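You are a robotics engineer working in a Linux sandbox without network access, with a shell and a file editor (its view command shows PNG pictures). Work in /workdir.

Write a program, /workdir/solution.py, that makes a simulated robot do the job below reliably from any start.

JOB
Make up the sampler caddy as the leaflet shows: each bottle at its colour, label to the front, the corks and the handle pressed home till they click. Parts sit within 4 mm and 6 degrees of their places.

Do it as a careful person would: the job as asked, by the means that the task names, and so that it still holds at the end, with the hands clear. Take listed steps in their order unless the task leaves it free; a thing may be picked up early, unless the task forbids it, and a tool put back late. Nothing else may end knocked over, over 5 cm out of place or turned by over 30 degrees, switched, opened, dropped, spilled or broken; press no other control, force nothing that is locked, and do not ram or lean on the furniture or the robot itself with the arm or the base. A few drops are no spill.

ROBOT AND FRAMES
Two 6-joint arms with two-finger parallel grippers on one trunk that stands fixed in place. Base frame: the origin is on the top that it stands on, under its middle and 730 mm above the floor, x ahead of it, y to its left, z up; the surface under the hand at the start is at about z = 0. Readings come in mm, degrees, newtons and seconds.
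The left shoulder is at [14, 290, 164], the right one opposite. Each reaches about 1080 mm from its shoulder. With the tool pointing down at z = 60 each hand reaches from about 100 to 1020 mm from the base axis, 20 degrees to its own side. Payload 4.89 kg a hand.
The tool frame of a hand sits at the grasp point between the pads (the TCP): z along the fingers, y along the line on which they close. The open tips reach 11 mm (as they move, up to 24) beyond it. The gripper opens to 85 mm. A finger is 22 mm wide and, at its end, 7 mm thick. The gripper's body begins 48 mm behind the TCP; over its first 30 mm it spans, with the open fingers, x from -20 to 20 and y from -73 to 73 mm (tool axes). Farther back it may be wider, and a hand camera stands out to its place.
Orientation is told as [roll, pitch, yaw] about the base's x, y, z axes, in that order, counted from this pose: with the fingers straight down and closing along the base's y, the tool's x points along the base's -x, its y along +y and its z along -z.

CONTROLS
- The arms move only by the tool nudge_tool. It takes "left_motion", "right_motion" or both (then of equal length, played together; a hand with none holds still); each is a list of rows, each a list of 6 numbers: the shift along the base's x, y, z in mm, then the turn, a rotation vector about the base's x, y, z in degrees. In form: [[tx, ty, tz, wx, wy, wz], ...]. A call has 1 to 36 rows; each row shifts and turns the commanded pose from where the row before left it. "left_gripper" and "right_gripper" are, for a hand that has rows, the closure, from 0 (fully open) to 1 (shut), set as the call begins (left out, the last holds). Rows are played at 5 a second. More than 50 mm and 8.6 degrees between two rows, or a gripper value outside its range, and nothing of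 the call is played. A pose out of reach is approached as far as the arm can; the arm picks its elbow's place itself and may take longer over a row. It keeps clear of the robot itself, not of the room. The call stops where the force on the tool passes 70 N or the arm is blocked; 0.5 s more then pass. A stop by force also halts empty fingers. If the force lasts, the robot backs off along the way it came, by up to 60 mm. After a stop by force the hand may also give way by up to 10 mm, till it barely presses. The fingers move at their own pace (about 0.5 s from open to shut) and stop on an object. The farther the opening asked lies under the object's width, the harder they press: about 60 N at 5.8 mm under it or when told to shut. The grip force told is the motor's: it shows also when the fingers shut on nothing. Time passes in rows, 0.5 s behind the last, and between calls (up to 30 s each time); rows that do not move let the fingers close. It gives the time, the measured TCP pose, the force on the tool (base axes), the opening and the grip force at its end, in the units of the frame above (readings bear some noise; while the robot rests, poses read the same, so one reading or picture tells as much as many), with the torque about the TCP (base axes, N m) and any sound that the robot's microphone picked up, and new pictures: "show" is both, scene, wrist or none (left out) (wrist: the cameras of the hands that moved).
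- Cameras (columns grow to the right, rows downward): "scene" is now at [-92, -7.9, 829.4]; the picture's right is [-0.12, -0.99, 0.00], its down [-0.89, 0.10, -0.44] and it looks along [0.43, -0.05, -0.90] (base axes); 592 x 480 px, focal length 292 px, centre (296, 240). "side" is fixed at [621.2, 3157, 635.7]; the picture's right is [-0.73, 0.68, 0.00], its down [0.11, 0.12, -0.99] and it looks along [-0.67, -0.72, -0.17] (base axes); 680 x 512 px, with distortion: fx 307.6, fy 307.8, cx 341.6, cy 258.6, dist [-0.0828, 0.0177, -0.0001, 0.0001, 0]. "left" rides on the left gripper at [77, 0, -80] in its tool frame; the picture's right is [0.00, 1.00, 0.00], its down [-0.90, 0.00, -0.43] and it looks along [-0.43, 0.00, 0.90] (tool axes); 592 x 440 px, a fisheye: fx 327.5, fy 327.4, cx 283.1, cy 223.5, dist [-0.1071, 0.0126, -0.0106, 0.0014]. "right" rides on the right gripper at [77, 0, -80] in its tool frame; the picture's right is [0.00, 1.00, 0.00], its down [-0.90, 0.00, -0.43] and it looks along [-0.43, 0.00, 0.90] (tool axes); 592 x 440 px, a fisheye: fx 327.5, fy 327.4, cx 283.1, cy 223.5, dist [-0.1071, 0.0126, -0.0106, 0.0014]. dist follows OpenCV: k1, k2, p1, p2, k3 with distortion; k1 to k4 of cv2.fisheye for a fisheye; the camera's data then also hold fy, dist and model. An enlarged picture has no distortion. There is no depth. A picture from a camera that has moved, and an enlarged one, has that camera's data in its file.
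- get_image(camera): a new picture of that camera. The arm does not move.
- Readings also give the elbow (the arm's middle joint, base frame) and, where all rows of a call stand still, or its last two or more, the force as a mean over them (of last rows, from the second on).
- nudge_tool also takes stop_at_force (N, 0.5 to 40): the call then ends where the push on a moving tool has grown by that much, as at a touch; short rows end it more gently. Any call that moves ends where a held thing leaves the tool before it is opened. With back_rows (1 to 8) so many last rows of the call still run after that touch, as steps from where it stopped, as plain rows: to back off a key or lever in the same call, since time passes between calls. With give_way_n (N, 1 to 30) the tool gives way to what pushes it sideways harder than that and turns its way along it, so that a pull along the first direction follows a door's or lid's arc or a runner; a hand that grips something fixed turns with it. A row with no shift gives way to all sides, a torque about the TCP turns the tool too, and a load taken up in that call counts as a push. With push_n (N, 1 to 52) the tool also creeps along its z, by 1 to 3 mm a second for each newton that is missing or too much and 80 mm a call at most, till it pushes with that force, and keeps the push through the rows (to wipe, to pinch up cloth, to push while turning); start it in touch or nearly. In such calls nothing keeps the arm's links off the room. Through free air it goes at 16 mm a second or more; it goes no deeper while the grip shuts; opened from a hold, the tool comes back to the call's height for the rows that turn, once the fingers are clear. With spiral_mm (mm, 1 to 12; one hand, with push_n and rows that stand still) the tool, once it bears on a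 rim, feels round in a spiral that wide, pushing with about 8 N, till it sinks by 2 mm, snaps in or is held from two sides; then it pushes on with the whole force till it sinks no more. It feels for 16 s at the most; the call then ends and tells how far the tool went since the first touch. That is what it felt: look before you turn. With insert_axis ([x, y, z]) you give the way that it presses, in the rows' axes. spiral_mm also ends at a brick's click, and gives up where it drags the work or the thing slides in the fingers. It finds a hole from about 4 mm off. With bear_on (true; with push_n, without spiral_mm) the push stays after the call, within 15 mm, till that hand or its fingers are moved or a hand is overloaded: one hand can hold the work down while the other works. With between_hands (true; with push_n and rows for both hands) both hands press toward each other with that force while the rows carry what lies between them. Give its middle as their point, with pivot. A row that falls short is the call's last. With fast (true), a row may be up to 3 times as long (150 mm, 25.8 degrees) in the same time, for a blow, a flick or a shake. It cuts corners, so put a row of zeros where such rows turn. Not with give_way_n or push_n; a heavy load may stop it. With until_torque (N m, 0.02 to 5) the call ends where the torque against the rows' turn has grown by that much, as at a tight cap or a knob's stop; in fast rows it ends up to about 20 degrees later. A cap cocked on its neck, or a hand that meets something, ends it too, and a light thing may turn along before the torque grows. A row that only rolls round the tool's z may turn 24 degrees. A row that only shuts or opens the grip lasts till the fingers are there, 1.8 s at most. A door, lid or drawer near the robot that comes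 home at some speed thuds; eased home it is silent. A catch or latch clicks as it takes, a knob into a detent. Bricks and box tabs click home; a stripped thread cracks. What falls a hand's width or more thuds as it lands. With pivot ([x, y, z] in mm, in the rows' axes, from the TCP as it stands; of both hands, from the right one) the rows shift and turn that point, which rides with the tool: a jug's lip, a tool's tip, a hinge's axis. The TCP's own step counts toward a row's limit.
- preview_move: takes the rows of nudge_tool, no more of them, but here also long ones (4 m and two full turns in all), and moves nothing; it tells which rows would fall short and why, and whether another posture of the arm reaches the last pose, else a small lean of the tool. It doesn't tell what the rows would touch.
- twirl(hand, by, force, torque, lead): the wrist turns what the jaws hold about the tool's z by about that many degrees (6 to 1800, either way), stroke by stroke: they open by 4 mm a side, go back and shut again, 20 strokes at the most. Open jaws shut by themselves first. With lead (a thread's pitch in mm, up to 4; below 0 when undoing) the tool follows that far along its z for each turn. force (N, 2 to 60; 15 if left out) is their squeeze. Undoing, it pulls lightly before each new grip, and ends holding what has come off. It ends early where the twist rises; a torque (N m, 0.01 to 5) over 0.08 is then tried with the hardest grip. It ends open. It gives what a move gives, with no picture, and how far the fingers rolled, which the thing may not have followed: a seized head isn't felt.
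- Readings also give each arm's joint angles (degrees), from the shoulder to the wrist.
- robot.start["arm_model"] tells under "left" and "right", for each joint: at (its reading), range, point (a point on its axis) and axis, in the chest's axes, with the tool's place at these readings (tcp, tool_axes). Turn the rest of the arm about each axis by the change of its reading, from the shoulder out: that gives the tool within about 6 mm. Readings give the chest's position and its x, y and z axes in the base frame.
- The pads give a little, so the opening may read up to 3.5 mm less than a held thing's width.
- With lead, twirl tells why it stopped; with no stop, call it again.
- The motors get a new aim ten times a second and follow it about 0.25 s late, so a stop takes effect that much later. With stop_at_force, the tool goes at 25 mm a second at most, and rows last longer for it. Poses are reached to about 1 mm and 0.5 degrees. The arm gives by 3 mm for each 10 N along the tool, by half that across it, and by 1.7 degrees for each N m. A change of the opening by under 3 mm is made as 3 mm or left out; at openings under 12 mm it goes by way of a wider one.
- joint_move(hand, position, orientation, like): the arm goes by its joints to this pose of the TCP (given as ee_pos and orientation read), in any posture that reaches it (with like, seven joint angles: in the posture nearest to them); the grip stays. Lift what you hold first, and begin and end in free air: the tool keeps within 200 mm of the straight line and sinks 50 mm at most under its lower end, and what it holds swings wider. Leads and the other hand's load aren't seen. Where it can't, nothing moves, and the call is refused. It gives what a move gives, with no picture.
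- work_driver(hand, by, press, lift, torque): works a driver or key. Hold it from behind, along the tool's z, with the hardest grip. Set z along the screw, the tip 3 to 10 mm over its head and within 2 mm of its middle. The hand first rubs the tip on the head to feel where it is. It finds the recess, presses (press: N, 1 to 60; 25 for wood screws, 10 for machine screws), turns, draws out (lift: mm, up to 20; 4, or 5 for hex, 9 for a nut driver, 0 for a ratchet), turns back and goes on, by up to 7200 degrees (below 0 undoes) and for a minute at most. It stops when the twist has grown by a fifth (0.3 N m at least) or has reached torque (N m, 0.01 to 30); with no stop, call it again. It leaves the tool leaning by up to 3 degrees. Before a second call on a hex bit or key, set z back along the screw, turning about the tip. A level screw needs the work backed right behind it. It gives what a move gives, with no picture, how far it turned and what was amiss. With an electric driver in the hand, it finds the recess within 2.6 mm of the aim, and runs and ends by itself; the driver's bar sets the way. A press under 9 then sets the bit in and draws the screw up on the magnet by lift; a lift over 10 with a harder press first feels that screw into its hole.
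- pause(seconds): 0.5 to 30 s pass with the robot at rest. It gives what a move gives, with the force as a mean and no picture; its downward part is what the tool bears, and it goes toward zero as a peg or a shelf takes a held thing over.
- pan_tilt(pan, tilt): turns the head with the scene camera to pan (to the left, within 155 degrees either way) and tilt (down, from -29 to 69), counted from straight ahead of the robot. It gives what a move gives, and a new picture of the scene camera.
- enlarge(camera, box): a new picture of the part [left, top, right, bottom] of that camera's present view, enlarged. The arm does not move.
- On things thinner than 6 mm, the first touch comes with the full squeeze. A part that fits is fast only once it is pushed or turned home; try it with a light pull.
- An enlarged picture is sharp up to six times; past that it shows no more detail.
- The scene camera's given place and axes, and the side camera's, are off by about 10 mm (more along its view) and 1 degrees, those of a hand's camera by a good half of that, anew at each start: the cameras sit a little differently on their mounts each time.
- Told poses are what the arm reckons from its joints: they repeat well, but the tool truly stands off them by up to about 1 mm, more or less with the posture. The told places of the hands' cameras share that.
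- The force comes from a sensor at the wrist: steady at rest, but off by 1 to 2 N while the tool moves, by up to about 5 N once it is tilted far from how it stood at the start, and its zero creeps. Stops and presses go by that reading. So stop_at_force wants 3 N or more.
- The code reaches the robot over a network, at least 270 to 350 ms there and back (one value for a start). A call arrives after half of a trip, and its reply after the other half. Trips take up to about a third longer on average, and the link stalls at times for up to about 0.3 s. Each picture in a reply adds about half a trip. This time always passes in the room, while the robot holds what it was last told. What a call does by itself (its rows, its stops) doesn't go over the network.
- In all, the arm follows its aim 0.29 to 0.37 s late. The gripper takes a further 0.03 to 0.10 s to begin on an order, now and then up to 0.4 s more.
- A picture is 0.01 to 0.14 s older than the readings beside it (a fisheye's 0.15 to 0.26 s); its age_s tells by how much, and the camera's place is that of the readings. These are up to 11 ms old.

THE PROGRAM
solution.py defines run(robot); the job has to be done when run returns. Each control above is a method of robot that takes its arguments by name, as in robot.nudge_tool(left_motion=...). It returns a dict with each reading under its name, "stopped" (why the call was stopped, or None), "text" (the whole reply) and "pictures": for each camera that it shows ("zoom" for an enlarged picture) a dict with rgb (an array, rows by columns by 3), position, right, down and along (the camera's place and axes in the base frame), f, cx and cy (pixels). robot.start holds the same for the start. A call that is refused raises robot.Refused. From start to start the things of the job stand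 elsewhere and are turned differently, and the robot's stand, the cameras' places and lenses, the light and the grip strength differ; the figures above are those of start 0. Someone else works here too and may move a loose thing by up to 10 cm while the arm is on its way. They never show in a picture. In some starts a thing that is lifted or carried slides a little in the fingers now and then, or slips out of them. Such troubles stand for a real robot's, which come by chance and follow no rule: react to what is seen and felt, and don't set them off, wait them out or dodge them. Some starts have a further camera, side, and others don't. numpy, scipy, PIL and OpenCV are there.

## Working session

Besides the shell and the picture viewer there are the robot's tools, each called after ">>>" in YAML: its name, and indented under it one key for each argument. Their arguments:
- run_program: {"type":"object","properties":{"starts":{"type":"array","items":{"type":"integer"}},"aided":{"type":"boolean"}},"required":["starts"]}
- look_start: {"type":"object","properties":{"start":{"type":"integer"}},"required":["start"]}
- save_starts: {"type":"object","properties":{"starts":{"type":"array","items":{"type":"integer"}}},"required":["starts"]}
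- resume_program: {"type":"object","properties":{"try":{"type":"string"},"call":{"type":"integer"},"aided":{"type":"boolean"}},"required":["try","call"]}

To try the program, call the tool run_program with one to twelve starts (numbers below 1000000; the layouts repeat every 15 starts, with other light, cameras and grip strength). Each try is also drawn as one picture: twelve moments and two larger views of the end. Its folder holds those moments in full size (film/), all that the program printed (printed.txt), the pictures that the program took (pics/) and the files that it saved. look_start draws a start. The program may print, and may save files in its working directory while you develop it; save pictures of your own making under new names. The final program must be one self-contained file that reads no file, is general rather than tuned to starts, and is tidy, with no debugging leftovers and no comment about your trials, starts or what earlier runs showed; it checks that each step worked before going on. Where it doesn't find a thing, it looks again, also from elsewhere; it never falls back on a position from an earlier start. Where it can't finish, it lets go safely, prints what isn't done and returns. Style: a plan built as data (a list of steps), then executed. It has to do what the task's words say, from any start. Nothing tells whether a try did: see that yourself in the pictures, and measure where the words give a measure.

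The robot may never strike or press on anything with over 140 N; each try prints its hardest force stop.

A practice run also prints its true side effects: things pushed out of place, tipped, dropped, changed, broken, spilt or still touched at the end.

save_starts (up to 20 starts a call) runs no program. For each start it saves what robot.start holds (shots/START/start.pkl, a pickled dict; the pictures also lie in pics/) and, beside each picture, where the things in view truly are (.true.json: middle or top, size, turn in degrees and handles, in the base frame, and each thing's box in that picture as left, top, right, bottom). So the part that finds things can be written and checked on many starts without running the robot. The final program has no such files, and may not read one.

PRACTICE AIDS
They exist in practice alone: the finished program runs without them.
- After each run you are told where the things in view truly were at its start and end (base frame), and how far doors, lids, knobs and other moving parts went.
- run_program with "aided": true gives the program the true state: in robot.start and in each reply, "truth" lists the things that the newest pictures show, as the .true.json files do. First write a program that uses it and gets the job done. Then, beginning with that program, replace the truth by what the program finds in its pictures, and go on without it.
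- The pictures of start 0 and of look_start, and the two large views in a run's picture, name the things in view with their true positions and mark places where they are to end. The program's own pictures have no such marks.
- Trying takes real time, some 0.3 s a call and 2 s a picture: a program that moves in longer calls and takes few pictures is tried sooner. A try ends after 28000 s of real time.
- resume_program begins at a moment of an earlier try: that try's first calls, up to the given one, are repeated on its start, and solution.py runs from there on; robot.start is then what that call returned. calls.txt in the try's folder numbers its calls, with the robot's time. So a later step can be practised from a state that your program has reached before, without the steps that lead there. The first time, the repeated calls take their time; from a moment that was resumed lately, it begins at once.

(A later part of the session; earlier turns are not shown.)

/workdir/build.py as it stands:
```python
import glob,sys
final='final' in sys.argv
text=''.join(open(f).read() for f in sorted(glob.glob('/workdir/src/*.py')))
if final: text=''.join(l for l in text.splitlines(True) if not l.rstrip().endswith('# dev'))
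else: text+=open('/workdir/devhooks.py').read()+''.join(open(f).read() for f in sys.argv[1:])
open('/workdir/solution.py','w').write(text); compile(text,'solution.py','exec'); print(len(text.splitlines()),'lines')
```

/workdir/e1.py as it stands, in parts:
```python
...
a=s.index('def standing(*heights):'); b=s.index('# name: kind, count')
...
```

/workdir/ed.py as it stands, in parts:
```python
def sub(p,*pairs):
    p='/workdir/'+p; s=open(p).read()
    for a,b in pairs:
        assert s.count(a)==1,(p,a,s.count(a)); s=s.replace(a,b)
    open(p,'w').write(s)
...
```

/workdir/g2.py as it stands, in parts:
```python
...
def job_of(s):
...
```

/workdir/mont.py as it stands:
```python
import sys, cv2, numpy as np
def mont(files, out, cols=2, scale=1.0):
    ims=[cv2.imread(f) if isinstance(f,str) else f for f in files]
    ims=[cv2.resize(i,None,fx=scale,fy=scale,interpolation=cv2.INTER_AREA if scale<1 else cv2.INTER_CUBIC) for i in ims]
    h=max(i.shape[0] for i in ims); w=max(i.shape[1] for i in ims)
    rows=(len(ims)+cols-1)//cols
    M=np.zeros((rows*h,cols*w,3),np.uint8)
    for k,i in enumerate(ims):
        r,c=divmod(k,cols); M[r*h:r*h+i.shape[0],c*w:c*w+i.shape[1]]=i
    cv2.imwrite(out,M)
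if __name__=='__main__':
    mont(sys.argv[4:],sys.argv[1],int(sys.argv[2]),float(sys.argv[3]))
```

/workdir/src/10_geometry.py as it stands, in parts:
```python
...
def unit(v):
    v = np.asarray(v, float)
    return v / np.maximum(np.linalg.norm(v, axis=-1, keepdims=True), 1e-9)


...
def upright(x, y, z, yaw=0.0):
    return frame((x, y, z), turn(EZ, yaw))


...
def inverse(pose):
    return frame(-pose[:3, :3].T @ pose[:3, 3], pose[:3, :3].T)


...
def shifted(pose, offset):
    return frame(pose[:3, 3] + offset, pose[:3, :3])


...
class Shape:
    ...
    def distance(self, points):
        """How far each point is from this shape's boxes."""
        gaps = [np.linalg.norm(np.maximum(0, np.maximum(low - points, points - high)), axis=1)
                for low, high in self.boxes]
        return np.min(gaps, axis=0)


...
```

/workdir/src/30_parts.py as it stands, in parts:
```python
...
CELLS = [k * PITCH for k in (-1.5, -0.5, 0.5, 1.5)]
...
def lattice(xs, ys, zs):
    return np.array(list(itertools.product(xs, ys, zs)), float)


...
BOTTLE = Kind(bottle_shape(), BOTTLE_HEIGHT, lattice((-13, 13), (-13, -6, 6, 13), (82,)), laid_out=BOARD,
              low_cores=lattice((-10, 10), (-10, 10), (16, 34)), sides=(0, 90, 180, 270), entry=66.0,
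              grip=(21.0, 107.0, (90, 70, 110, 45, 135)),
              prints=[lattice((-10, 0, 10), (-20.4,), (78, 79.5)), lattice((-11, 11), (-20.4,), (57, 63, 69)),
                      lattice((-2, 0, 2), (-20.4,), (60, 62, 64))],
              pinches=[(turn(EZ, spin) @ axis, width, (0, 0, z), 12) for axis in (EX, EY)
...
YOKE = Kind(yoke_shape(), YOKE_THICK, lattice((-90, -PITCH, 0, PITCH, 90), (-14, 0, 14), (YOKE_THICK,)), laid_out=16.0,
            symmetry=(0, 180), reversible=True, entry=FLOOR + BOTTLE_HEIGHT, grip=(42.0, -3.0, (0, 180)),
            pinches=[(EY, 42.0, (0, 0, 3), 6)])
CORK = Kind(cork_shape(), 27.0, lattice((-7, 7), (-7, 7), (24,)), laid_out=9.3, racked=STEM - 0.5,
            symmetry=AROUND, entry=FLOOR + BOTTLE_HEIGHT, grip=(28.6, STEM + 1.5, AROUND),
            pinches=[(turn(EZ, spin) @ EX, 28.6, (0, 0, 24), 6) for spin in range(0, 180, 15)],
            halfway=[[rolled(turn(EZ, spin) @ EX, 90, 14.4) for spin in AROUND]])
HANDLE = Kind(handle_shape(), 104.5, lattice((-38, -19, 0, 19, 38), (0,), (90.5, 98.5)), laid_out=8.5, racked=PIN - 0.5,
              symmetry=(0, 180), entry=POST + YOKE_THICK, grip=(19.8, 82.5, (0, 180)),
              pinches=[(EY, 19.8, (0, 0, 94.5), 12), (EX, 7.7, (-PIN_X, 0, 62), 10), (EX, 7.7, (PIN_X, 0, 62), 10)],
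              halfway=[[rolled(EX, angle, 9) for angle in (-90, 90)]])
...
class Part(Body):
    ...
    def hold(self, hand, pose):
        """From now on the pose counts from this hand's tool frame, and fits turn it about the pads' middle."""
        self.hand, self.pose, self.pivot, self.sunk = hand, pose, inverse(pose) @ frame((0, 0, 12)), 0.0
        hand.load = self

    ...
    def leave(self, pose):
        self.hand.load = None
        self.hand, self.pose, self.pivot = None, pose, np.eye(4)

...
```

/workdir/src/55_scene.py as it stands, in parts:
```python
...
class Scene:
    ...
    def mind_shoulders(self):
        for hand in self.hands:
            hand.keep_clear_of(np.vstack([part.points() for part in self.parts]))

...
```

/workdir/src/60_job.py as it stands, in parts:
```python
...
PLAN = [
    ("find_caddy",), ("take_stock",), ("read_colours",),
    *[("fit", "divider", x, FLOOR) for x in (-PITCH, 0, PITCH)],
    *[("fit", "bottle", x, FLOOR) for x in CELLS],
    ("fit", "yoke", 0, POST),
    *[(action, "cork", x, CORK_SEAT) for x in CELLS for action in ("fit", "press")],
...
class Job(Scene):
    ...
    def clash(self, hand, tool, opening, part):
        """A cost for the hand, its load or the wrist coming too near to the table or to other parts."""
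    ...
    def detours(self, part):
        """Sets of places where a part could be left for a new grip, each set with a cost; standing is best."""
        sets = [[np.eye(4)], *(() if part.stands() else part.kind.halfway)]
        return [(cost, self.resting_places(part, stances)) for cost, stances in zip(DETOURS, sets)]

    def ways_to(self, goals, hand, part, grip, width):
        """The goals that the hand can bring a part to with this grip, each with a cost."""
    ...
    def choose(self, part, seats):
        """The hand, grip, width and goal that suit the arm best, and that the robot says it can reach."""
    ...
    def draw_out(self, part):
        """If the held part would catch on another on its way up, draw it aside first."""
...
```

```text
fit the cork at -71 mm: zero-size array to reduction operation minimum which has no identity
Not done: fit the cork at -71 mm; press the cork at -71 mm; fit the cork at -24 mm; press the cork at -24 mm; fit the cork at 24 mm; press the cork at 24 mm; fit the cork at 71 mm; press the cork at 71 mm; fit the handle at 0 mm; press the handle at 0 mm

start 171: the program ran to its end; ended at 590 s after 246 calls; force stops 0; side effects: none; picture: runs/030_start171/film.png
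truly, at the start (base frame, mm): sampler caddy middle [287.0, -57.0, 56.0], turned 135.0 degrees; caddy divider middle [237.0, -312.0, 37.0], turned -75.0 degrees; caddy divider middle [252.0, -370.0, 37.0], turned -75.0 degrees; caddy divider middle [267.0, -428.0, 37.0], turned -75.0 degrees; lemon sampler bottle middle [191.0, 169.0, 76.0], turned -73.0 degrees; melon sampler bottle middle [169.0, 322.0, 76.0], turned 106.0 degrees; pistachio sampler bottle middle [224.0, 110.0, 76.0], turned -73.0 degrees; aniseed sampler bottle middle [172.0, 238.0, 76.0], turned -77.0 degrees; neck yoke middle [332.0, -349.0, 19.0], turned -75.0 degrees; wood topped cork middle [89.0, 144.0, 23.0], turned -75.0 degrees; wood topped cork middle [106.0, 78.0, 23.0], turned -75.0 degrees; wood topped cork middle [71.0, 210.0, 23.0], turned -75.0 degrees; caddy handle middle [412.0, -329.0, 61.0], turned -75.0 degrees; sampler leaflet middle [513.0, -60.0, 133.0], turned -71.0 degrees; lemon print tea towel middle [364.0, 353.0, 18.0], its own corners [[448.0, 395.0, 1.0], [299.0, 451.0, 1.0], [344.0, 203.0, 1.0], [502.0, 377.0, 1.0]], 31% lying open; bottle board middle [138.0, 192.0, 12.0], turned -75.0 degrees
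truly, at the end (base frame, mm): sampler caddy middle [291.0, -60.0, 56.0], turned 134.0 degrees; caddy divider middle [259.0, -26.0, 37.0], turned -45.0 degrees; lemon sampler bottle middle [340.0, -111.0, 76.0], turned 135.0 degrees; melon sampler bottle middle [308.0, -77.0, 76.0], turned 135.0 degrees; pistachio sampler bottle middle [274.0, -42.0, 76.0], turned 134.0 degrees; aniseed sampler bottle middle [243.0, -9.0, 76.0], turned 135.0 degrees; neck yoke middle [292.0, -60.0, 115.0], turned -46.0 degrees; wood topped cork middle [89.0, 144.0, 23.0], turned -75.0 degrees; wood topped cork middle [106.0, 78.0, 23.0], turned -75.0 degrees; wood topped cork middle [72.0, 210.0, 23.0], turned -75.0 degrees; caddy handle middle [412.0, -329.0, 61.0], turned -75.0 degrees
fit the cork at -71 mm: zero-size array to reduction operation minimum which has no identity
fit the cork at -71 mm: zero-size array to reduction operation minimum which has no identity
fit the cork at -71 mm: zero-size array to reduction operation minimum which has no identity
fit the cork at -71 mm: zero-size array to reduction operation minimum which has no identity
fit the cork at -71 mm: zero-size array to reduction operation minimum which has no identity
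fit the cork at -71 mm: zero-size array to reduction operation minimum which has no identity
fit the cork at -71 mm: zero-size array to reduction operation minimum which has no identity
fit the cork at -71 mm: zero-size array to reduction operation minimum which has no identity
fit the cork at -71 mm: zero-size array to reduction operation minimum which has no identity
fit the cork at -71 mm: zero-size array to reduction operation minimum which has no identity
fit the cork at -71 mm: zero-size array to reduction operation minimum which has no identity
fit the cork at -71 mm: zero-size array to reduction operation minimum which has no identity
fit the cork at -71 mm: zero-size array to reduction operation minimum which has no identity
fit the cork at -71 mm: zero-size array to reduction operation minimum which has no identity
fit the cork at -71 mm: zero-size array to reduction operation minimum which has no identity
Not done: fit the cork at -71 mm; press the cork at -71 mm; fit the cork at -24 mm; press the cork at -24 mm; fit the cork at 24 mm; press the cork at 24 mm; fit the cork at 71 mm; press the cork at 71 mm; fit the handle at 0 mm; press the handle at 0 mm

start 172: the program ran to its end; ended at 526 s after 227 calls; force stops 0; side effects: none; picture: runs/030_start172/film.png
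truly, at the start (base frame, mm): sampler caddy middle [302.0, -22.0, 56.0], turned 13.0 degrees; caddy divider middle [209.0, -307.0, 37.0], turned -89.0 degrees; caddy divider middle [211.0, -367.0, 37.0], turned -89.0 degrees; caddy divider middle [212.0, -427.0, 37.0], turned -89.0 degrees; lemon sampler bottle middle [262.0, 189.0, 76.0], turned 60.0 degrees; melon sampler bottle middle [289.0, 335.0, 76.0], turned -101.0 degrees; pistachio sampler bottle middle [269.0, 121.0, 76.0], turned -89.0 degrees; aniseed sampler bottle middle [283.0, 264.0, 76.0], turned -97.0 degrees; neck yoke middle [294.0, -365.0, 19.0], turned -89.0 degrees; wood topped cork middle [172.0, 204.0, 23.0], turned -95.0 degrees; wood topped cork middle [184.0, 339.0, 23.0], turned -95.0 degrees; wood topped cork middle [165.0, 136.0, 23.0], turned -95.0 degrees; wood topped cork middle [178.0, 272.0, 23.0], turned -95.0 degrees; caddy handle middle [376.0, -364.0, 61.0], turned -89.0 degrees; sampler leaflet middle [542.0, -61.0, 133.0], turned -90.0 degrees; lemon print tea towel middle [493.0, 323.0, 18.0], its own corners [[584.0, 344.0, 1.0], [452.0, 434.0, 1.0], [437.0, 181.0, 1.0], [632.0, 314.0, 1.0]], 31% lying open
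truly, at the end (base frame, mm): sampler caddy middle [301.0, -21.0, 56.0], turned 13.0 degrees; lemon sampler bottle middle [233.0, -36.0, 76.0], turned 12.0 degrees; melon sampler bottle middle [278.0, -27.0, 76.0], turned 13.0 degrees; pistachio sampler bottle middle [323.0, -16.0, 76.0], turned 13.0 degrees; aniseed sampler bottle middle [368.0, -6.0, 76.0], turned 14.0 degrees; neck yoke middle [301.0, -21.0, 115.0], turned 13.0 degrees; wood topped cork middle [172.0, 204.0, 23.0], turned -95.0 degrees; wood topped cork middle [184.0, 339.0, 23.0], turned -95.0 degrees; wood topped cork middle [165.0, 136.0, 23.0], turned -95.0 degrees; wood topped cork middle [178.0, 272.0, 23.0], turned -95.0 degrees; caddy handle middle [376.0, -364.0, 61.0], turned -89.0 degrees
fit the cork at -71 mm: zero-size array to reduction operation minimum which has no identity
fit the cork at -71 mm: zero-size array to reduction operation minimum which has no identity
fit the cork at -71 mm: zero-size array to reduction operation minimum which has no identity
fit the cork at -71 mm: zero-size array to reduction operation minimum which has no identity
fit the cork at -71 mm: zero-size array to reduction operation minimum which has no identity
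fit the cork at -71 mm: zero-size array to reduction operation minimum which has no identity
fit the cork at -71 mm: zero-size array to reduction operation minimum which has no identity
fit the cork at -71 mm: zero-size array to reduction operation minimum which has no identity
fit the cork at -71 mm: zero-size array to reduction operation minimum which has no identity
fit the cork at -71 mm: zero-size array to reduction operation minimum which has no identity
fit the cork at -71 mm: zero-size array to reduction operation minimum which has no identity
fit the cork at -71 mm: zero-size array to reduction operation minimum which has no identity
fit the cork at -71 mm: zero-size array to reduction operation minimum which has no identity
fit the cork at -71 mm: zero-size array to reduction operation minimum which has no identity
fit the cork at -71 mm: zero-size array to reduction operation minimum which has no identity
Not done: fit the cork at -71 mm; press the cork at -71 mm; fit the cork at -24 mm; press the cork at -24 mm; fit the cork at 24 mm; press the cork at 24 mm; fit the cork at 71 mm; press the cork at 71 mm; fit the handle at 0 mm; press the handle at 0 mm

start 173: the program ran to its end; ended at 526 s after 220 calls; force stops 0; side effects: none; picture: runs/030_start173/film.png
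truly, at the start (base frame, mm): sampler caddy middle [284.0, -93.0, 56.0], turned 167.0 degrees; caddy divider middle [234.0, -311.0, 37.0], turned -77.0 degrees; caddy divider middle [247.0, -370.0, 37.0], turned -77.0 degrees; caddy divider middle [260.0, -428.0, 37.0], turned -77.0 degrees; lemon sampler bottle middle [215.0, 162.0, 76.0], turned -80.0 degrees; melon sampler bottle middle [195.0, 304.0, 76.0], turned -88.0 degrees; pistachio sampler bottle middle [225.0, 92.0, 76.0], turned -76.0 degrees; aniseed sampler bottle middle [185.0, 233.0, 76.0], turned -56.0 degrees; neck yoke middle [328.0, -351.0, 19.0], turned -77.0 degrees; wood topped cork middle [111.0, 150.0, 23.0], turned -82.0 degrees; wood topped cork middle [92.0, 284.0, 23.0], turned -82.0 degrees; wood topped cork middle [120.0, 82.0, 23.0], turned -82.0 degrees; wood topped cork middle [101.0, 217.0, 23.0], turned -82.0 degrees; caddy handle middle [408.0, -333.0, 61.0], turned -77.0 degrees; sampler leaflet middle [518.0, -42.0, 133.0], turned -75.0 degrees; yoke board middle [320.0, -353.0, 14.0], turned -77.0 degrees
truly, at the end (base frame, mm): sampler caddy middle [283.0, -93.0, 56.0], turned 167.0 degrees; caddy divider middle [237.0, -83.0, 37.0], turned -13.0 degrees; lemon sampler bottle middle [352.0, -110.0, 76.0], turned 167.0 degrees; melon sampler bottle middle [306.0, -98.0, 76.0], turned 166.0 degrees; pistachio sampler bottle middle [260.0, -89.0, 76.0], turned 167.0 degrees; aniseed sampler bottle middle [214.0, -77.0, 76.0], turned 165.0 degrees; neck yoke middle [283.0, -93.0, 115.0], turned -13.0 degrees; wood topped cork middle [111.0, 150.0, 23.0], turned -82.0 degrees; wood topped cork middle [120.0, 82.0, 23.0], turned -82.0 degrees; wood topped cork middle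 [101.0, 217.0, 23.0], turned -82.0 degrees; caddy handle middle [408.0, -333.0, 61.0], turned -77.0 degrees
fit the cork at -71 mm: zero-size array to reduction operation minimum which has no identity
fit the cork at -71 mm: zero-size array to reduction operation minimum which has no identity
fit the cork at -71 mm: zero-size array to reduction operation minimum which has no identity
fit the cork at -71 mm: zero-size array to reduction operation minimum which has no identity
fit the cork at -71 mm: zero-size array to reduction operation minimum which has no identity
fit the cork at -71 mm: zero-size array to reduction operation minimum which has no identity
fit the cork at -71 mm: zero-size array to reduction operation minimum which has no identity
fit the cork at -71 mm: zero-size array to reduction operation minimum which has no identity
fit the cork at -71 mm: zero-size array to reduction operation minimum which has no identity
fit the cork at -71 mm: zero-size array to reduction operation minimum which has no identity
fit the cork at -71 mm: zero-size array to reduction operation minimum which has no identity
fit the cork at -71 mm: zero-size array to reduction operation minimum which has no identity
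fit the cork at -71 mm: zero-size array to reduction operation minimum which has no identity
fit the cork at -71 mm: zero-size array to reduction operation minimum which has no identity
fit the cork at -71 mm: zero-size array to reduction operation minimum which has no identity
Not done: fit the cork at -71 mm; press the cork at -71 mm; fit the cork at -24 mm; press the cork at -24 mm; fit the cork at 24 mm; press the cork at 24 mm; fit the cork at 71 mm; press the cork at 71 mm; fit the handle at 0 mm; press the handle at 0 mm

start 174: the program ran to its end; ended at 597 s after 256 calls; force stops 0; side effects: none; picture: runs/030_start174/film.png
truly, at the start (base frame, mm): sampler caddy middle [324.0, -29.0, 56.0], turned -179.0 degrees; caddy divider middle [301.0, -268.0, 37.0], turned -82.0 degrees; caddy divider middle [309.0, -328.0, 37.0], turned -82.0 degrees; caddy divider middle [318.0, -387.0, 37.0], turned -82.0 degrees; lemon sampler bottle middle [294.0, 222.0, 76.0], turned -72.0 degrees; melon sampler bottle middle [254.0, 359.0, 76.0], turned -80.0 degrees; pistachio sampler bottle middle [296.0, 159.0, 76.0], turned 157.0 degrees; aniseed sampler bottle middle [274.0, 291.0, 76.0], turned -76.0 degrees; neck yoke middle [391.0, -316.0, 19.0], turned -82.0 degrees; wood topped cork middle [193.0, 194.0, 23.0], turned -74.0 degrees; wood topped cork middle [155.0, 325.0, 23.0], turned -74.0 degrees; wood topped cork middle [212.0, 129.0, 23.0], turned -74.0 degrees; wood topped cork middle [174.0, 260.0, 23.0], turned -74.0 degrees; caddy handle middle [473.0, -305.0, 61.0], turned -82.0 degrees; sampler leaflet middle [573.0, 6.0, 133.0], turned -76.0 degrees; lemon print tea towel middle [468.0, 382.0, 18.0], its own corners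 [[554.0, 420.0, 1.0], [408.0, 483.0, 1.0], [440.0, 232.0, 1.0], [607.0, 398.0, 1.0]], 31% lying open
truly, at the end (base frame, mm): sampler caddy middle [324.0, -29.0, 56.0], turned -179.0 degrees; caddy divider middle [277.0, -29.0, 37.0], turned 1.0 degrees; lemon sampler bottle middle [396.0, -26.0, 76.0], turned -179.0 degrees; melon sampler bottle middle [347.0, -27.0, 76.0], turned -178.0 degrees; pistachio sampler bottle middle [302.0, -29.0, 76.0], turned -179.0 degrees; aniseed sampler bottle middle [254.0, -30.0, 76.0], turned -179.0 degrees; neck yoke middle [324.0, -29.0, 115.0], turned 1.0 degrees; wood topped cork middle [193.0, 194.0, 23.0], turned -74.0 degrees; wood topped cork middle [155.0, 325.0, 23.0], turned -74.0 degrees; wood topped cork middle [212.0, 129.0, 23.0], turned -74.0 degrees; wood topped cork middle [173.0, 259.0, 23.0], turned -73.0 degrees; caddy handle middle [473.0, -305.0, 61.0], turned -82.0 degrees
fit the bottle at 71 mm: the left hand did not get through: stopped in row 8 (left hand): the held thing left the tool; the commanded pose is now the measured one
fit the cork at -71 mm: zero-size array to reduction operation minimum which has no identity
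fit the cork at -71 mm: zero-size array to reduction operation minimum which has no identity
fit the cork at -71 mm: zero-size array to reduction operation minimum which has no identity
fit the cork at -71 mm: zero-size array to reduction operation minimum which has no identity
fit the cork at -71 mm: zero-size array to reduction operation minimum which has no identity
fit the cork at -71 mm: zero-size array to reduction operation minimum which has no identity
fit the cork at -71 mm: zero-size array to reduction operation minimum which has no identity
fit the cork at -71 mm: zero-size array to reduction operation minimum which has no identity
fit the cork at -71 mm: zero-size array to reduction operation minimum which has no identity
fit the cork at -71 mm: zero-size array to reduction operation minimum which has no identity
fit the cork at -71 mm: zero-size array to reduction operation minimum which has no identity
fit the cork at -71 mm: zero-size array to reduction operation minimum which has no identity
fit the cork at -71 mm: zero-size array to reduction operation minimum which has no identity
fit the cork at -71 mm: zero-size array to reduction operation minimum which has no identity
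fit the cork at -71 mm: zero-size array to reduction operation minimum which has no identity
Not done: fit the cork at -71 mm; press the cork at -71 mm; fit the cork at -24 mm; press the cork at -24 mm; fit the cork at 24 mm; press the cork at 24 mm; fit the cork at 71 mm; press the cork at 71 mm; fit the handle at 0 mm; press the handle at 0 mm

start 175: the program ran to its end; ended at 881 s after 369 calls; force stops 0; side effects: none; picture: runs/030_start175/film.png
truly, at the start (base frame, mm): sampler caddy middle [369.0, -74.0, 56.0], turned -166.0 degrees; caddy divider middle [306.0, -310.0, 37.0], turned -85.0 degrees; caddy divider middle [312.0, -369.0, 37.0], turned -85.0 degrees; caddy divider middle [317.0, -429.0, 37.0], turned -85.0 degrees; lemon sampler bottle middle [332.0, 170.0, 76.0], turned -95.0 degrees; melon sampler bottle middle [350.0, 311.0, 76.0], turned -103.0 degrees; pistachio sampler bottle middle [323.0, 99.0, 76.0], turned -91.0 degrees; aniseed sampler bottle middle [341.0, 240.0, 76.0], turned -99.0 degrees; neck yoke middle [395.0, -362.0, 19.0], turned -85.0 degrees; wood topped cork middle [228.0, 185.0, 23.0], turned -97.0 degrees; wood topped cork middle [246.0, 320.0, 23.0], turned -97.0 degrees; wood topped cork middle [220.0, 117.0, 23.0], turned -97.0 degrees; wood topped cork middle [237.0, 252.0, 23.0], turned -97.0 degrees; caddy handle middle [476.0, -354.0, 61.0], turned -85.0 degrees; sampler leaflet middle [616.0, -89.0, 133.0], turned -81.0 degrees; lemon print tea towel middle [545.0, 339.0, 18.0], its own corners [[635.0, 366.0, 1.0], [497.0, 446.0, 1.0], [500.0, 194.0, 1.0], [685.0, 339.0, 1.0]], 31% lying open
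truly, at the end (base frame, mm): sampler caddy middle [370.0, -75.0, 56.0], turned -168.0 degrees; caddy divider middle [324.0, -85.0, 37.0], turned 12.0 degrees; lemon sampler bottle middle [439.0, -60.0, 76.0], turned -167.0 degrees; melon sampler bottle middle [393.0, -70.0, 76.0], turned -167.0 degrees; pistachio sampler bottle middle [346.0, -81.0, 76.0], turned -168.0 degrees; aniseed sampler bottle middle [302.0, -90.0, 76.0], turned -168.0 degrees; neck yoke middle [370.0, -74.0, 115.0], turned 13.0 degrees; wood topped cork middle [229.0, 184.0, 23.0], turned -97.0 degrees; wood topped cork middle [246.0, 320.0, 23.0], turned -97.0 degrees; wood topped cork middle [220.0, 117.0, 23.0], turned -97.0 degrees; wood topped cork middle [237.0, 252.0, 23.0], turned -97.0 degrees; caddy handle middle [476.0, -354.0, 61.0], turned -85.0 degrees
fit the divider at -47 mm: the left hand did not get through: stopped in row 12 (left hand): the held thing left the tool; the commanded pose is now the measured one
fit the divider at -47 mm: the divider has to be set down and taken afresh
fit the divider at 47 mm: the left hand did not get through: stopped in row 30 (left hand): the held thing left the tool; the commanded pose is now the measured one
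fit the cork at -71 mm: zero-size array to reduction operation minimum which has no identity
fit the cork at -71 mm: zero-size array to reduction operation minimum which has no identity
fit the cork at -71 mm: zero-size array to reduction operation minimum which has no identity
fit the cork at -71 mm: zero-size array to reduction operation minimum which has no identity
fit the cork at -71 mm: zero-size array to reduction operation minimum which has no identity
fit the cork at -71 mm: zero-size array to reduction operation minimum which has no identity
fit the cork at -71 mm: zero-size array to reduction operation minimum which has no identity
fit the cork at -71 mm: zero-size array to reduction operation minimum which has no identity
fit the cork at -71 mm: zero-size array to reduction operation minimum which has no identity
fit the cork at -71 mm: zero-size array to reduction operation minimum which has no identity
fit the cork at -71 mm: zero-size array to reduction operation minimum which has no identity
fit the cork at -71 mm: zero-size array to reduction operation minimum which has no identity
fit the cork at -71 mm: zero-size array to reduction operation minimum which has no identity
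fit the cork at -71 mm: zero-size array to reduction operation minimum which has no identity
fit the cork at -71 mm: zero-size array to reduction operation minimum which has no identity
Not done: fit the cork at -71 mm; press the cork at -71 mm; fit the cork at -24 mm; press the cork at -24 mm; fit the cork at 24 mm; press the cork at 24 mm; fit the cork at 71 mm; press the cork at 71 mm; fit the handle at 0 mm; press the handle at 0 mm

start 176: the program ran to its end; ended at 485 s after 220 calls; force stops 0; side effects: none; picture: runs/030_start176/film.png
truly, at the start (base frame, mm): sampler caddy middle [353.0, -17.0, 56.0], turned -85.0 degrees; caddy divider middle [286.0, -234.0, 37.0], turned -82.0 degrees; caddy divider middle [294.0, -293.0, 37.0], turned -82.0 degrees; caddy divider middle [302.0, -353.0, 37.0], turned -82.0 degrees; lemon sampler bottle middle [310.0, 268.0, 76.0], turned -8.0 degrees; melon sampler bottle middle [307.0, 411.0, 76.0], turned -89.0 degrees; pistachio sampler bottle middle [315.0, 196.0, 76.0], turned 0.0 degrees; aniseed sampler bottle middle [316.0, 340.0, 76.0], turned -85.0 degrees; neck yoke middle [376.0, -282.0, 19.0], turned -82.0 degrees; wood topped cork middle [220.0, 258.0, 23.0], turned -83.0 degrees; wood topped cork middle [203.0, 393.0, 23.0], turned -83.0 degrees; wood topped cork middle [228.0, 190.0, 23.0], turned -83.0 degrees; wood topped cork middle [212.0, 325.0, 23.0], turned -83.0 degrees; caddy handle middle [457.0, -271.0, 61.0], turned -82.0 degrees; lemon print tea towel middle [503.0, 406.0, 18.0], its own corners [[592.0, 436.0, 1.0], [452.0, 511.0, 1.0], [463.0, 259.0, 1.0], [643.0, 411.0, 1.0]], 31% lying open; sampler leaflet middle [565.0, 46.0, 133.0], turned -84.0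 degrees
truly, at the end (base frame, mm): sampler caddy middle [353.0, -15.0, 56.0], turned -85.0 degrees; caddy divider middle [349.0, 32.0, 37.0], turned -85.0 degrees; lemon sampler bottle middle [347.0, 55.0, 76.0], turned -84.0 degrees; melon sampler bottle middle [351.0, 8.0, 76.0], turned -84.0 degrees; pistachio sampler bottle middle [356.0, -39.0, 76.0], turned -85.0 degrees; aniseed sampler bottle middle [359.0, -84.0, 76.0], turned -84.0 degrees; neck yoke middle [354.0, -15.0, 115.0], turned -84.0 degrees; wood topped cork middle [220.0, 258.0, 23.0], turned -83.0 degrees; wood topped cork middle [203.0, 393.0, 23.0], turned -83.0 degrees; wood topped cork middle [229.0, 190.0, 23.0], turned -83.0 degrees; wood topped cork middle [212.0, 325.0, 23.0], turned -83.0 degrees; caddy handle middle [457.0, -271.0, 61.0], turned -82.0 degrees
fit the cork at -71 mm: zero-size array to reduction operation minimum which has no identity
fit the cork at -71 mm: zero-size array to reduction operation minimum which has no identity
fit the cork at -71 mm: zero-size array to reduction operation minimum which has no identity
fit the cork at -71 mm: zero-size array to reduction operation minimum which has no identity
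fit the cork at -71 mm: zero-size array to reduction operation minimum which has no identity
fit the cork at -71 mm: zero-size array to reduction operation minimum which has no identity
fit the cork at -71 mm: zero-size array to reduction operation minimum which has no identity
fit the cork at -71 mm: zero-size array to reduction operation minimum which has no identity
fit the cork at -71 mm: zero-size array to reduction operation minimum which has no identity
fit the cork at -71 mm: zero-size array to reduction operation minimum which has no identity
fit the cork at -71 mm: zero-size array to reduction operation minimum which has no identity
fit the cork at -71 mm: zero-size array to reduction operation minimum which has no identity
fit the cork at -71 mm: zero-size array to reduction operation minimum which has no identity
fit the cork at -71 mm: zero-size array to reduction operation minimum which has no identity
fit the cork at -71 mm: zero-size array to reduction operation minimum which has no identity
Not done: fit the cork at -71 mm; press the cork at -71 mm; fit the cork at -24 mm; press the cork at -24 mm; fit the cork at 24 mm; press the cork at 24 mm; fit the cork at 71 mm; press the cork at 71 mm; fit the handle at 0 mm; press the handle at 0 mm
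```

```bash
cd /workdir && python3 - <<'E'
from dev import *
for n,k in (('cork',CORK),('handle',HANDLE),('yoke',YOKE),('bottle',BOTTLE)):
    try: print(n,len(k.shape.boxes),len(k.shape.rods),k.shape.distance(np.zeros((2,3))+50))
    except Exception as e: print(n,repr(e))
E
cat ed.py; ls runs/030_start170 runs/030_start170/film; sed -n 1,400p runs/030_start170/calls.txt | tail -50 | cut -c1-200
```

```text
cork ValueError('zero-size array to reduction operation minimum which has no identity')
handle ValueError('zero-size array to reduction operation minimum which has no identity')
yoke 1 0 [52.86 52.86]
bottle 1 0 [46.81 46.81]
def sub(p,*pairs):
    p='/workdir/'+p; s=open(p).read()
    for a,b in pairs:
        assert s.count(a)==1,(p,a,s.count(a)); s=s.replace(a,b)
    open(p,'w').write(s)
def cut(p,a,b,new):
    p='/workdir/'+p; s=open(p).read(); i=s.index(a); j=s.index(b,i) if b else len(s); open(p,'w').write(s[:i]+new+s[j:])
runs/030_start170:
calls.txt
film
film.png
pics
printed.txt
solution.py

runs/030_start170/film:
00_0s.png
01_27s.png
02_50s.png
03_69s.png
04_100s.png
05_130s.png
06_171s.png
07_219s.png
08_276s.png
09_326s.png
10_410s.png
11_490s.png
167 382.1 s nudge_tool
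168 386.7 s nudge_tool
169 387.1 s enlarge
170 389.4 s nudge_tool
171 395.2 s nudge_tool
172 396.5 s nudge_tool
173 399.1 s nudge_tool
174 399.5 s enlarge
175 400.3 s preview_move
176 404.5 s nudge_tool
177 410.1 s nudge_tool
178 410.5 s get_image
179 414.5 s nudge_tool
180 416.8 s nudge_tool
181 417.2 s preview_move
182 425.0 s nudge_tool
183 425.4 s get_image
184 428.7 s nudge_tool
185 430.9 s nudge_tool
186 431.3 s get_image
187 433.5 s nudge_tool
188 438.3 s nudge_tool
189 439.7 s nudge_tool
190 442.2 s nudge_tool
191 442.6 s get_image
192 444.9 s preview_move
193 449.9 s nudge_tool
194 454.9 s nudge_tool
195 455.2 s enlarge
196 459.2 s nudge_tool
197 461.3 s nudge_tool
198 462.5 s nudge_tool
199 463.7 s nudge_tool
200 464.9 s nudge_tool
201 466.2 s nudge_tool
202 467.4 s nudge_tool
203 468.6 s nudge_tool
204 469.8 s nudge_tool
205 471.0 s nudge_tool
206 472.2 s nudge_tool
207 473.4 s nudge_tool
208 474.6 s nudge_tool
209 475.8 s nudge_tool
210 477.0 s nudge_tool
211 478.2 s nudge_tool
212 479.4 s nudge_tool
213 480.8 s nudge_tool
214 482.1 s nudge_tool
215 484.8 s nudge_tool
216 490.0 s nudge_tool
```

```bash
cd /workdir && python3 - <<'E'
from ed import *
sub('src/10_geometry.py',('''        """How far each point is from this shape's boxes."""
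        gaps = [np.linalg.norm(np.maximum(0, np.maximum(low - points, points - high)), axis=1)
                for low, high in self.boxes]
''','''        """How far each point is from this shape's solids."""
        gaps = [np.linalg.norm(np.maximum(0, np.maximum(low - points, points - high)), axis=1)
                for low, high in self.boxes]
        for start, end, radius in self.rods:
            offsets, axis = points - (start + end) / 2, unit(end - start)
            beyond = np.abs(offsets @ axis) - np.linalg.norm(end - start) / 2
            beside = np.linalg.norm(np.cross(offsets, axis), axis=1) - radius
            gaps.append(np.hypot(np.maximum(beyond, 0), np.maximum(beside, 0)))
'''))
E
cat > g7.py <<'E'
# offline: would draw_out fire, and does set_down find a place, for every nominal pick
from g2 import *
import g2, dev
def one(s):
    j=job_of(s); out=[]; P=builtins.print
    builtins.print=lambda *a:out.append('DRAW'+str(a[1:])) if 'DRAW' in a[0] else None
    B=dict(zip(CELLS,['lemon bottle','melon bottle','pistachio bottle','aniseed bottle']))
    j.bare=lattice(np.arange(100,400,40),np.arange(-500,500,40),(0,))[:,:2]
    for st in PLAN:
        if st[0]!='fit': continue
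        n=B[st[2]] if st[1]=='bottle' else st[1]; part=[p for p in j.parts if p.name==n and p.seat is None][0]; slot=upright(st[2],0,st[3])
        hand,grip,width,goal=j.choose(part,[j.caddy.pose@slot@upright(0,0,0,sp) for sp in part.kind.symmetry])
        keep=hand.pose; hand.pose=hand.aim=part.pose@grip; part.width=width; part.hold(hand,inverse(grip)); hand.creep=lambda *a:True
        c=max(j.clash(hand,shifted(hand.aim,(0,0,h)),width,part) for h in range(20,140,12)); j.draw_out(part)
        nd=sum(1 for sur,goals in j.detours(part) for _ in j.ways_to(goals,hand,part,grip,width))
        out.append('%s %.0f/%d'%(n[:3],c,nd)); part.leave(goal); hand.pose=hand.aim=keep; part.seat=slot; j.mind_shoulders()
    builtins.print=P; return ' '.join(out)
if __name__=='__main__':
    from multiprocessing import Pool
    with Pool(2) as p:
        for s,r in enumerate(p.map(one,range(15),1)): print(s,r)
E
time python3 g7.py
```

```text
0 div 0/44 div 0/44 div 0/44 lem 0/44 mel 0/44 pis 0/44 ani 0/44 yok 0/44 cor 0/44 cor 0/44 cor 0/44 cor 0/45 han 0/1
1 div 0/44 div 0/44 div 0/44 lem 0/44 mel 0/44 pis 0/44 ani 0/44 yok 0/44 cor 0/44 cor 0/41 cor 0/44 cor 0/41 han 0/1
2 div 0/44 div 0/44 div 0/44 lem 0/44 mel 0/44 pis 0/44 ani 0/44 yok 0/44 cor 0/44 cor 0/43 cor 0/44 cor 0/45 han 0/1
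3 div 0/44 div 0/44 div 0/44 lem 0/44 mel 0/44 pis 0/44 ani 0/45 yok 0/44 cor 0/45 cor 0/42 cor 0/44 cor 0/42 han 0/1
4 div 0/44 div 0/44 div 0/44 lem 0/44 mel 0/44 pis 0/44 ani 0/44 yok 0/22 cor 0/43 cor 0/43 cor 0/44 cor 0/45 han 0/1
5 div 0/44 div 0/44 div 0/44 lem 0/44 mel 0/44 pis 0/44 ani 0/44 yok 0/22 cor 0/43 cor 0/43 cor 0/44 cor 0/43 han 0/1
6 div 0/44 div 0/44 div 0/44 lem 0/45 mel 0/44 pis 0/44 ani 0/42 yok 0/24 cor 0/44 cor 0/35 cor 0/44 cor 0/42 han 0/1
7 div 0/44 div 0/44 div 0/44 lem 0/33 mel 0/40 pis 0/44 ani 0/45 yok 0/44 cor 0/42 cor 0/40 cor 0/44 cor 0/38 han 0/1
8 div 0/44 div 0/44 div 0/44 lem 0/44 mel 0/40 pis 0/44 ani 0/46 yok 0/42 cor 0/46 cor 0/41 cor 0/44 cor 0/45 han 0/1
9 div 0/44 div 0/44 div 0/44 lem 0/40 mel 0/41 pis 0/44 ani 0/43 yok 0/44 cor 0/45 cor 0/40 cor 0/44 cor 0/41 han 0/1
10 div 0/44 div 0/44 div 0/44 lem 0/44 mel 0/44 pis 0/44 ani 0/44 yok 0/44 cor 0/44 cor 0/45 cor 0/44 cor 0/45 han 0/1
11 div 0/44 div 0/44 div 0/44 lem 0/44 mel 0/46 pis 0/44 ani 0/46 yok 0/44 cor 0/43 cor 0/40 cor 0/44 cor 0/42 han 0/1
12 div 0/44 div 0/44 div 0/44 lem 0/45 mel 0/46 pis 0/44 ani 0/46 yok 0/44 cor 0/39 cor 0/36 cor 0/44 cor 0/39 han 0/1
13 div 0/44 div 0/44 div 0/44 lem 0/45 mel 0/45 pis 0/44 ani 0/45 yok 0/44 cor 0/45 cor 0/38 cor 0/45 cor 0/42 han 0/1
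14 div 0/44 div 0/44 div 0/44 lem 0/44 mel 0/45 pis 0/44 ani 0/44 yok 0/11 cor 0/45 cor 0/45 cor 0/44 cor 0/45 han 0/1
real	1m29.824s
user	2m49.069s
sys	0m0.122s
```

View /workdir/runs/030_start170/film.png

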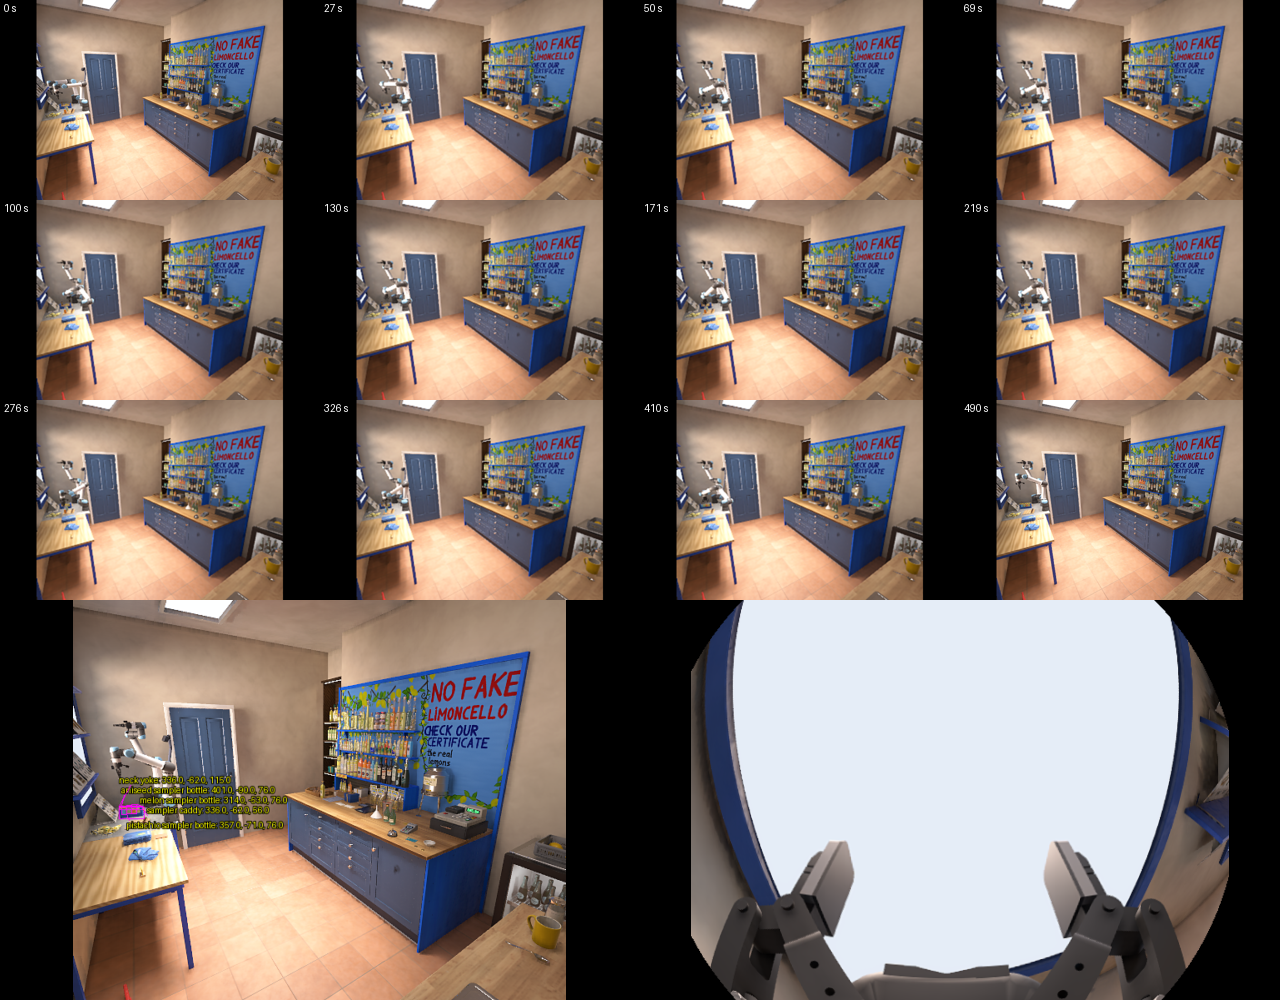

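```bash
cd /workdir && python3 build.py final && ls runs/030_start170/pics/*.png | xargs -n1 basename | tr '\n' ' '; echo; ls runs/030_start167/pics/*.png | xargs -n1 basename | tr '\n' ' '; cat mont.py
```

```text
1951 lines
000_left.png 000_right.png 000_scene.png 000_side.png 006_left.png 010_left.png 014_left.png 018_left.png 021_left.png 025_left.png 029_left.png 034_zoom.png 038_zoom.png 042_zoom.png 046_zoom.png 050_zoom.png 056_zoom.png 063_zoom.png 067_zoom.png 073_left.png 080_zoom.png 086_zoom.png 090_zoom.png 098_left.png 104_zoom.png 110_zoom.png 114_zoom.png 120_left.png 124_zoom.png 129_zoom.png 135_zoom.png 138_zoom.png 144_zoom.png 147_zoom.png 152_zoom.png 157_zoom.png 161_zoom.png 167_left.png 170_zoom.png 174_zoom.png 180_zoom.png 183_zoom.png 189_left.png 192_zoom.png 197_zoom.png 202_zoom.png 206_zoom.png 211_zoom.png 216_left.png 221_left.png 224_left.png 230_left.png 234_zoom.png 
000_left.png 000_right.png 000_scene.png 000_side.png 006_left.png 010_left.png 014_left.png 018_left.png 021_left.png 025_left.png 030_left.png 034_left.png 038_zoom.png 042_left.png 046_zoom.png 052_zoom.png 057_zoom.png 065_zoom.png 069_zoom.png 075_left.png 082_zoom.png 088_zoom.png 091_zoom.png 095_zoom.png 100_left.png 109_zoom.png 116_left.png 119_left.png 122_left.png 126_left.png 130_left.png 133_zoom.png 136_zoom.png 140_zoom.png 151_zoom.png 158_zoom.png 161_zoom.png 166_zoom.png 170_left.png 175_zoom.png 179_zoom.png 186_zoom.png 189_zoom.png 196_zoom.png 200_zoom.png 205_zoom.png 211_zoom.png 215_zoom.png 220_zoom.png 223_left.png 227_left.png 230_left.png 233_left.png 236_left.png 240_zoom.png 243_zoom.png 246_zoom.png 249_zoom.png 252_zoom.png 256_zoom.png 259_zoom.png 263_zoom.png 268_zoom.png 273_zoom.png 276_zoom.png 284_zoom.png 287_zoom.png 291_zoom.png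 294_zoom.png 299_zoom.png 304_zoom.png 307_zoom.png 315_zoom.png 319_zoom.png 324_left.png 328_left.png 333_zoom.png 337_zoom.png import sys, cv2, numpy as np
def mont(files, out, cols=2, scale=1.0):
    ims=[cv2.imread(f) if isinstance(f,str) else f for f in files]
    ims=[cv2.resize(i,None,fx=scale,fy=scale,interpolation=cv2.INTER_AREA if scale<1 else cv2.INTER_CUBIC) for i in ims]
    h=max(i.shape[0] for i in ims); w=max(i.shape[1] for i in ims)
    rows=(len(ims)+cols-1)//cols
    M=np.zeros((rows*h,cols*w,3),np.uint8)
    for k,i in enumerate(ims):
        r,c=divmod(k,cols); M[r*h:r*h+i.shape[0],c*w:c*w+i.shape[1]]=i
    cv2.imwrite(out,M)
if __name__=='__main__':
    mont(sys.argv[4:],sys.argv[1],int(sys.argv[2]),float(sys.argv[3]))
```

```bash
cd /workdir/runs/030_start170/pics && python3 /workdir/mont.py /workdir/tmp/a.png 3 0.8 021_left.png 025_left.png 029_left.png 216_left.png 221_left.png 000_right.png; cd ../../030_start167/pics; python3 /workdir/mont.py /workdir/tmp/b.png 3 0.7 109_zoom.png 116_left.png 133_zoom.png 151_zoom.png 215_zoom.png 220_zoom.png; sed -n 85,100p ../calls.txt
```

```text
85 205.2 s nudge_tool
86 207.6 s nudge_tool
87 208.0 s preview_move
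88 210.2 s nudge_tool
89 214.9 s nudge_tool
90 215.2 s get_image
91 215.8 s preview_move
92 220.1 s nudge_tool
93 220.4 s get_image
94 221.0 s preview_move
95 226.0 s nudge_tool
96 226.4 s get_image
97 227.0 s preview_move
98 233.4 s nudge_tool
99 233.7 s get_image
100 234.3 s preview_move
```

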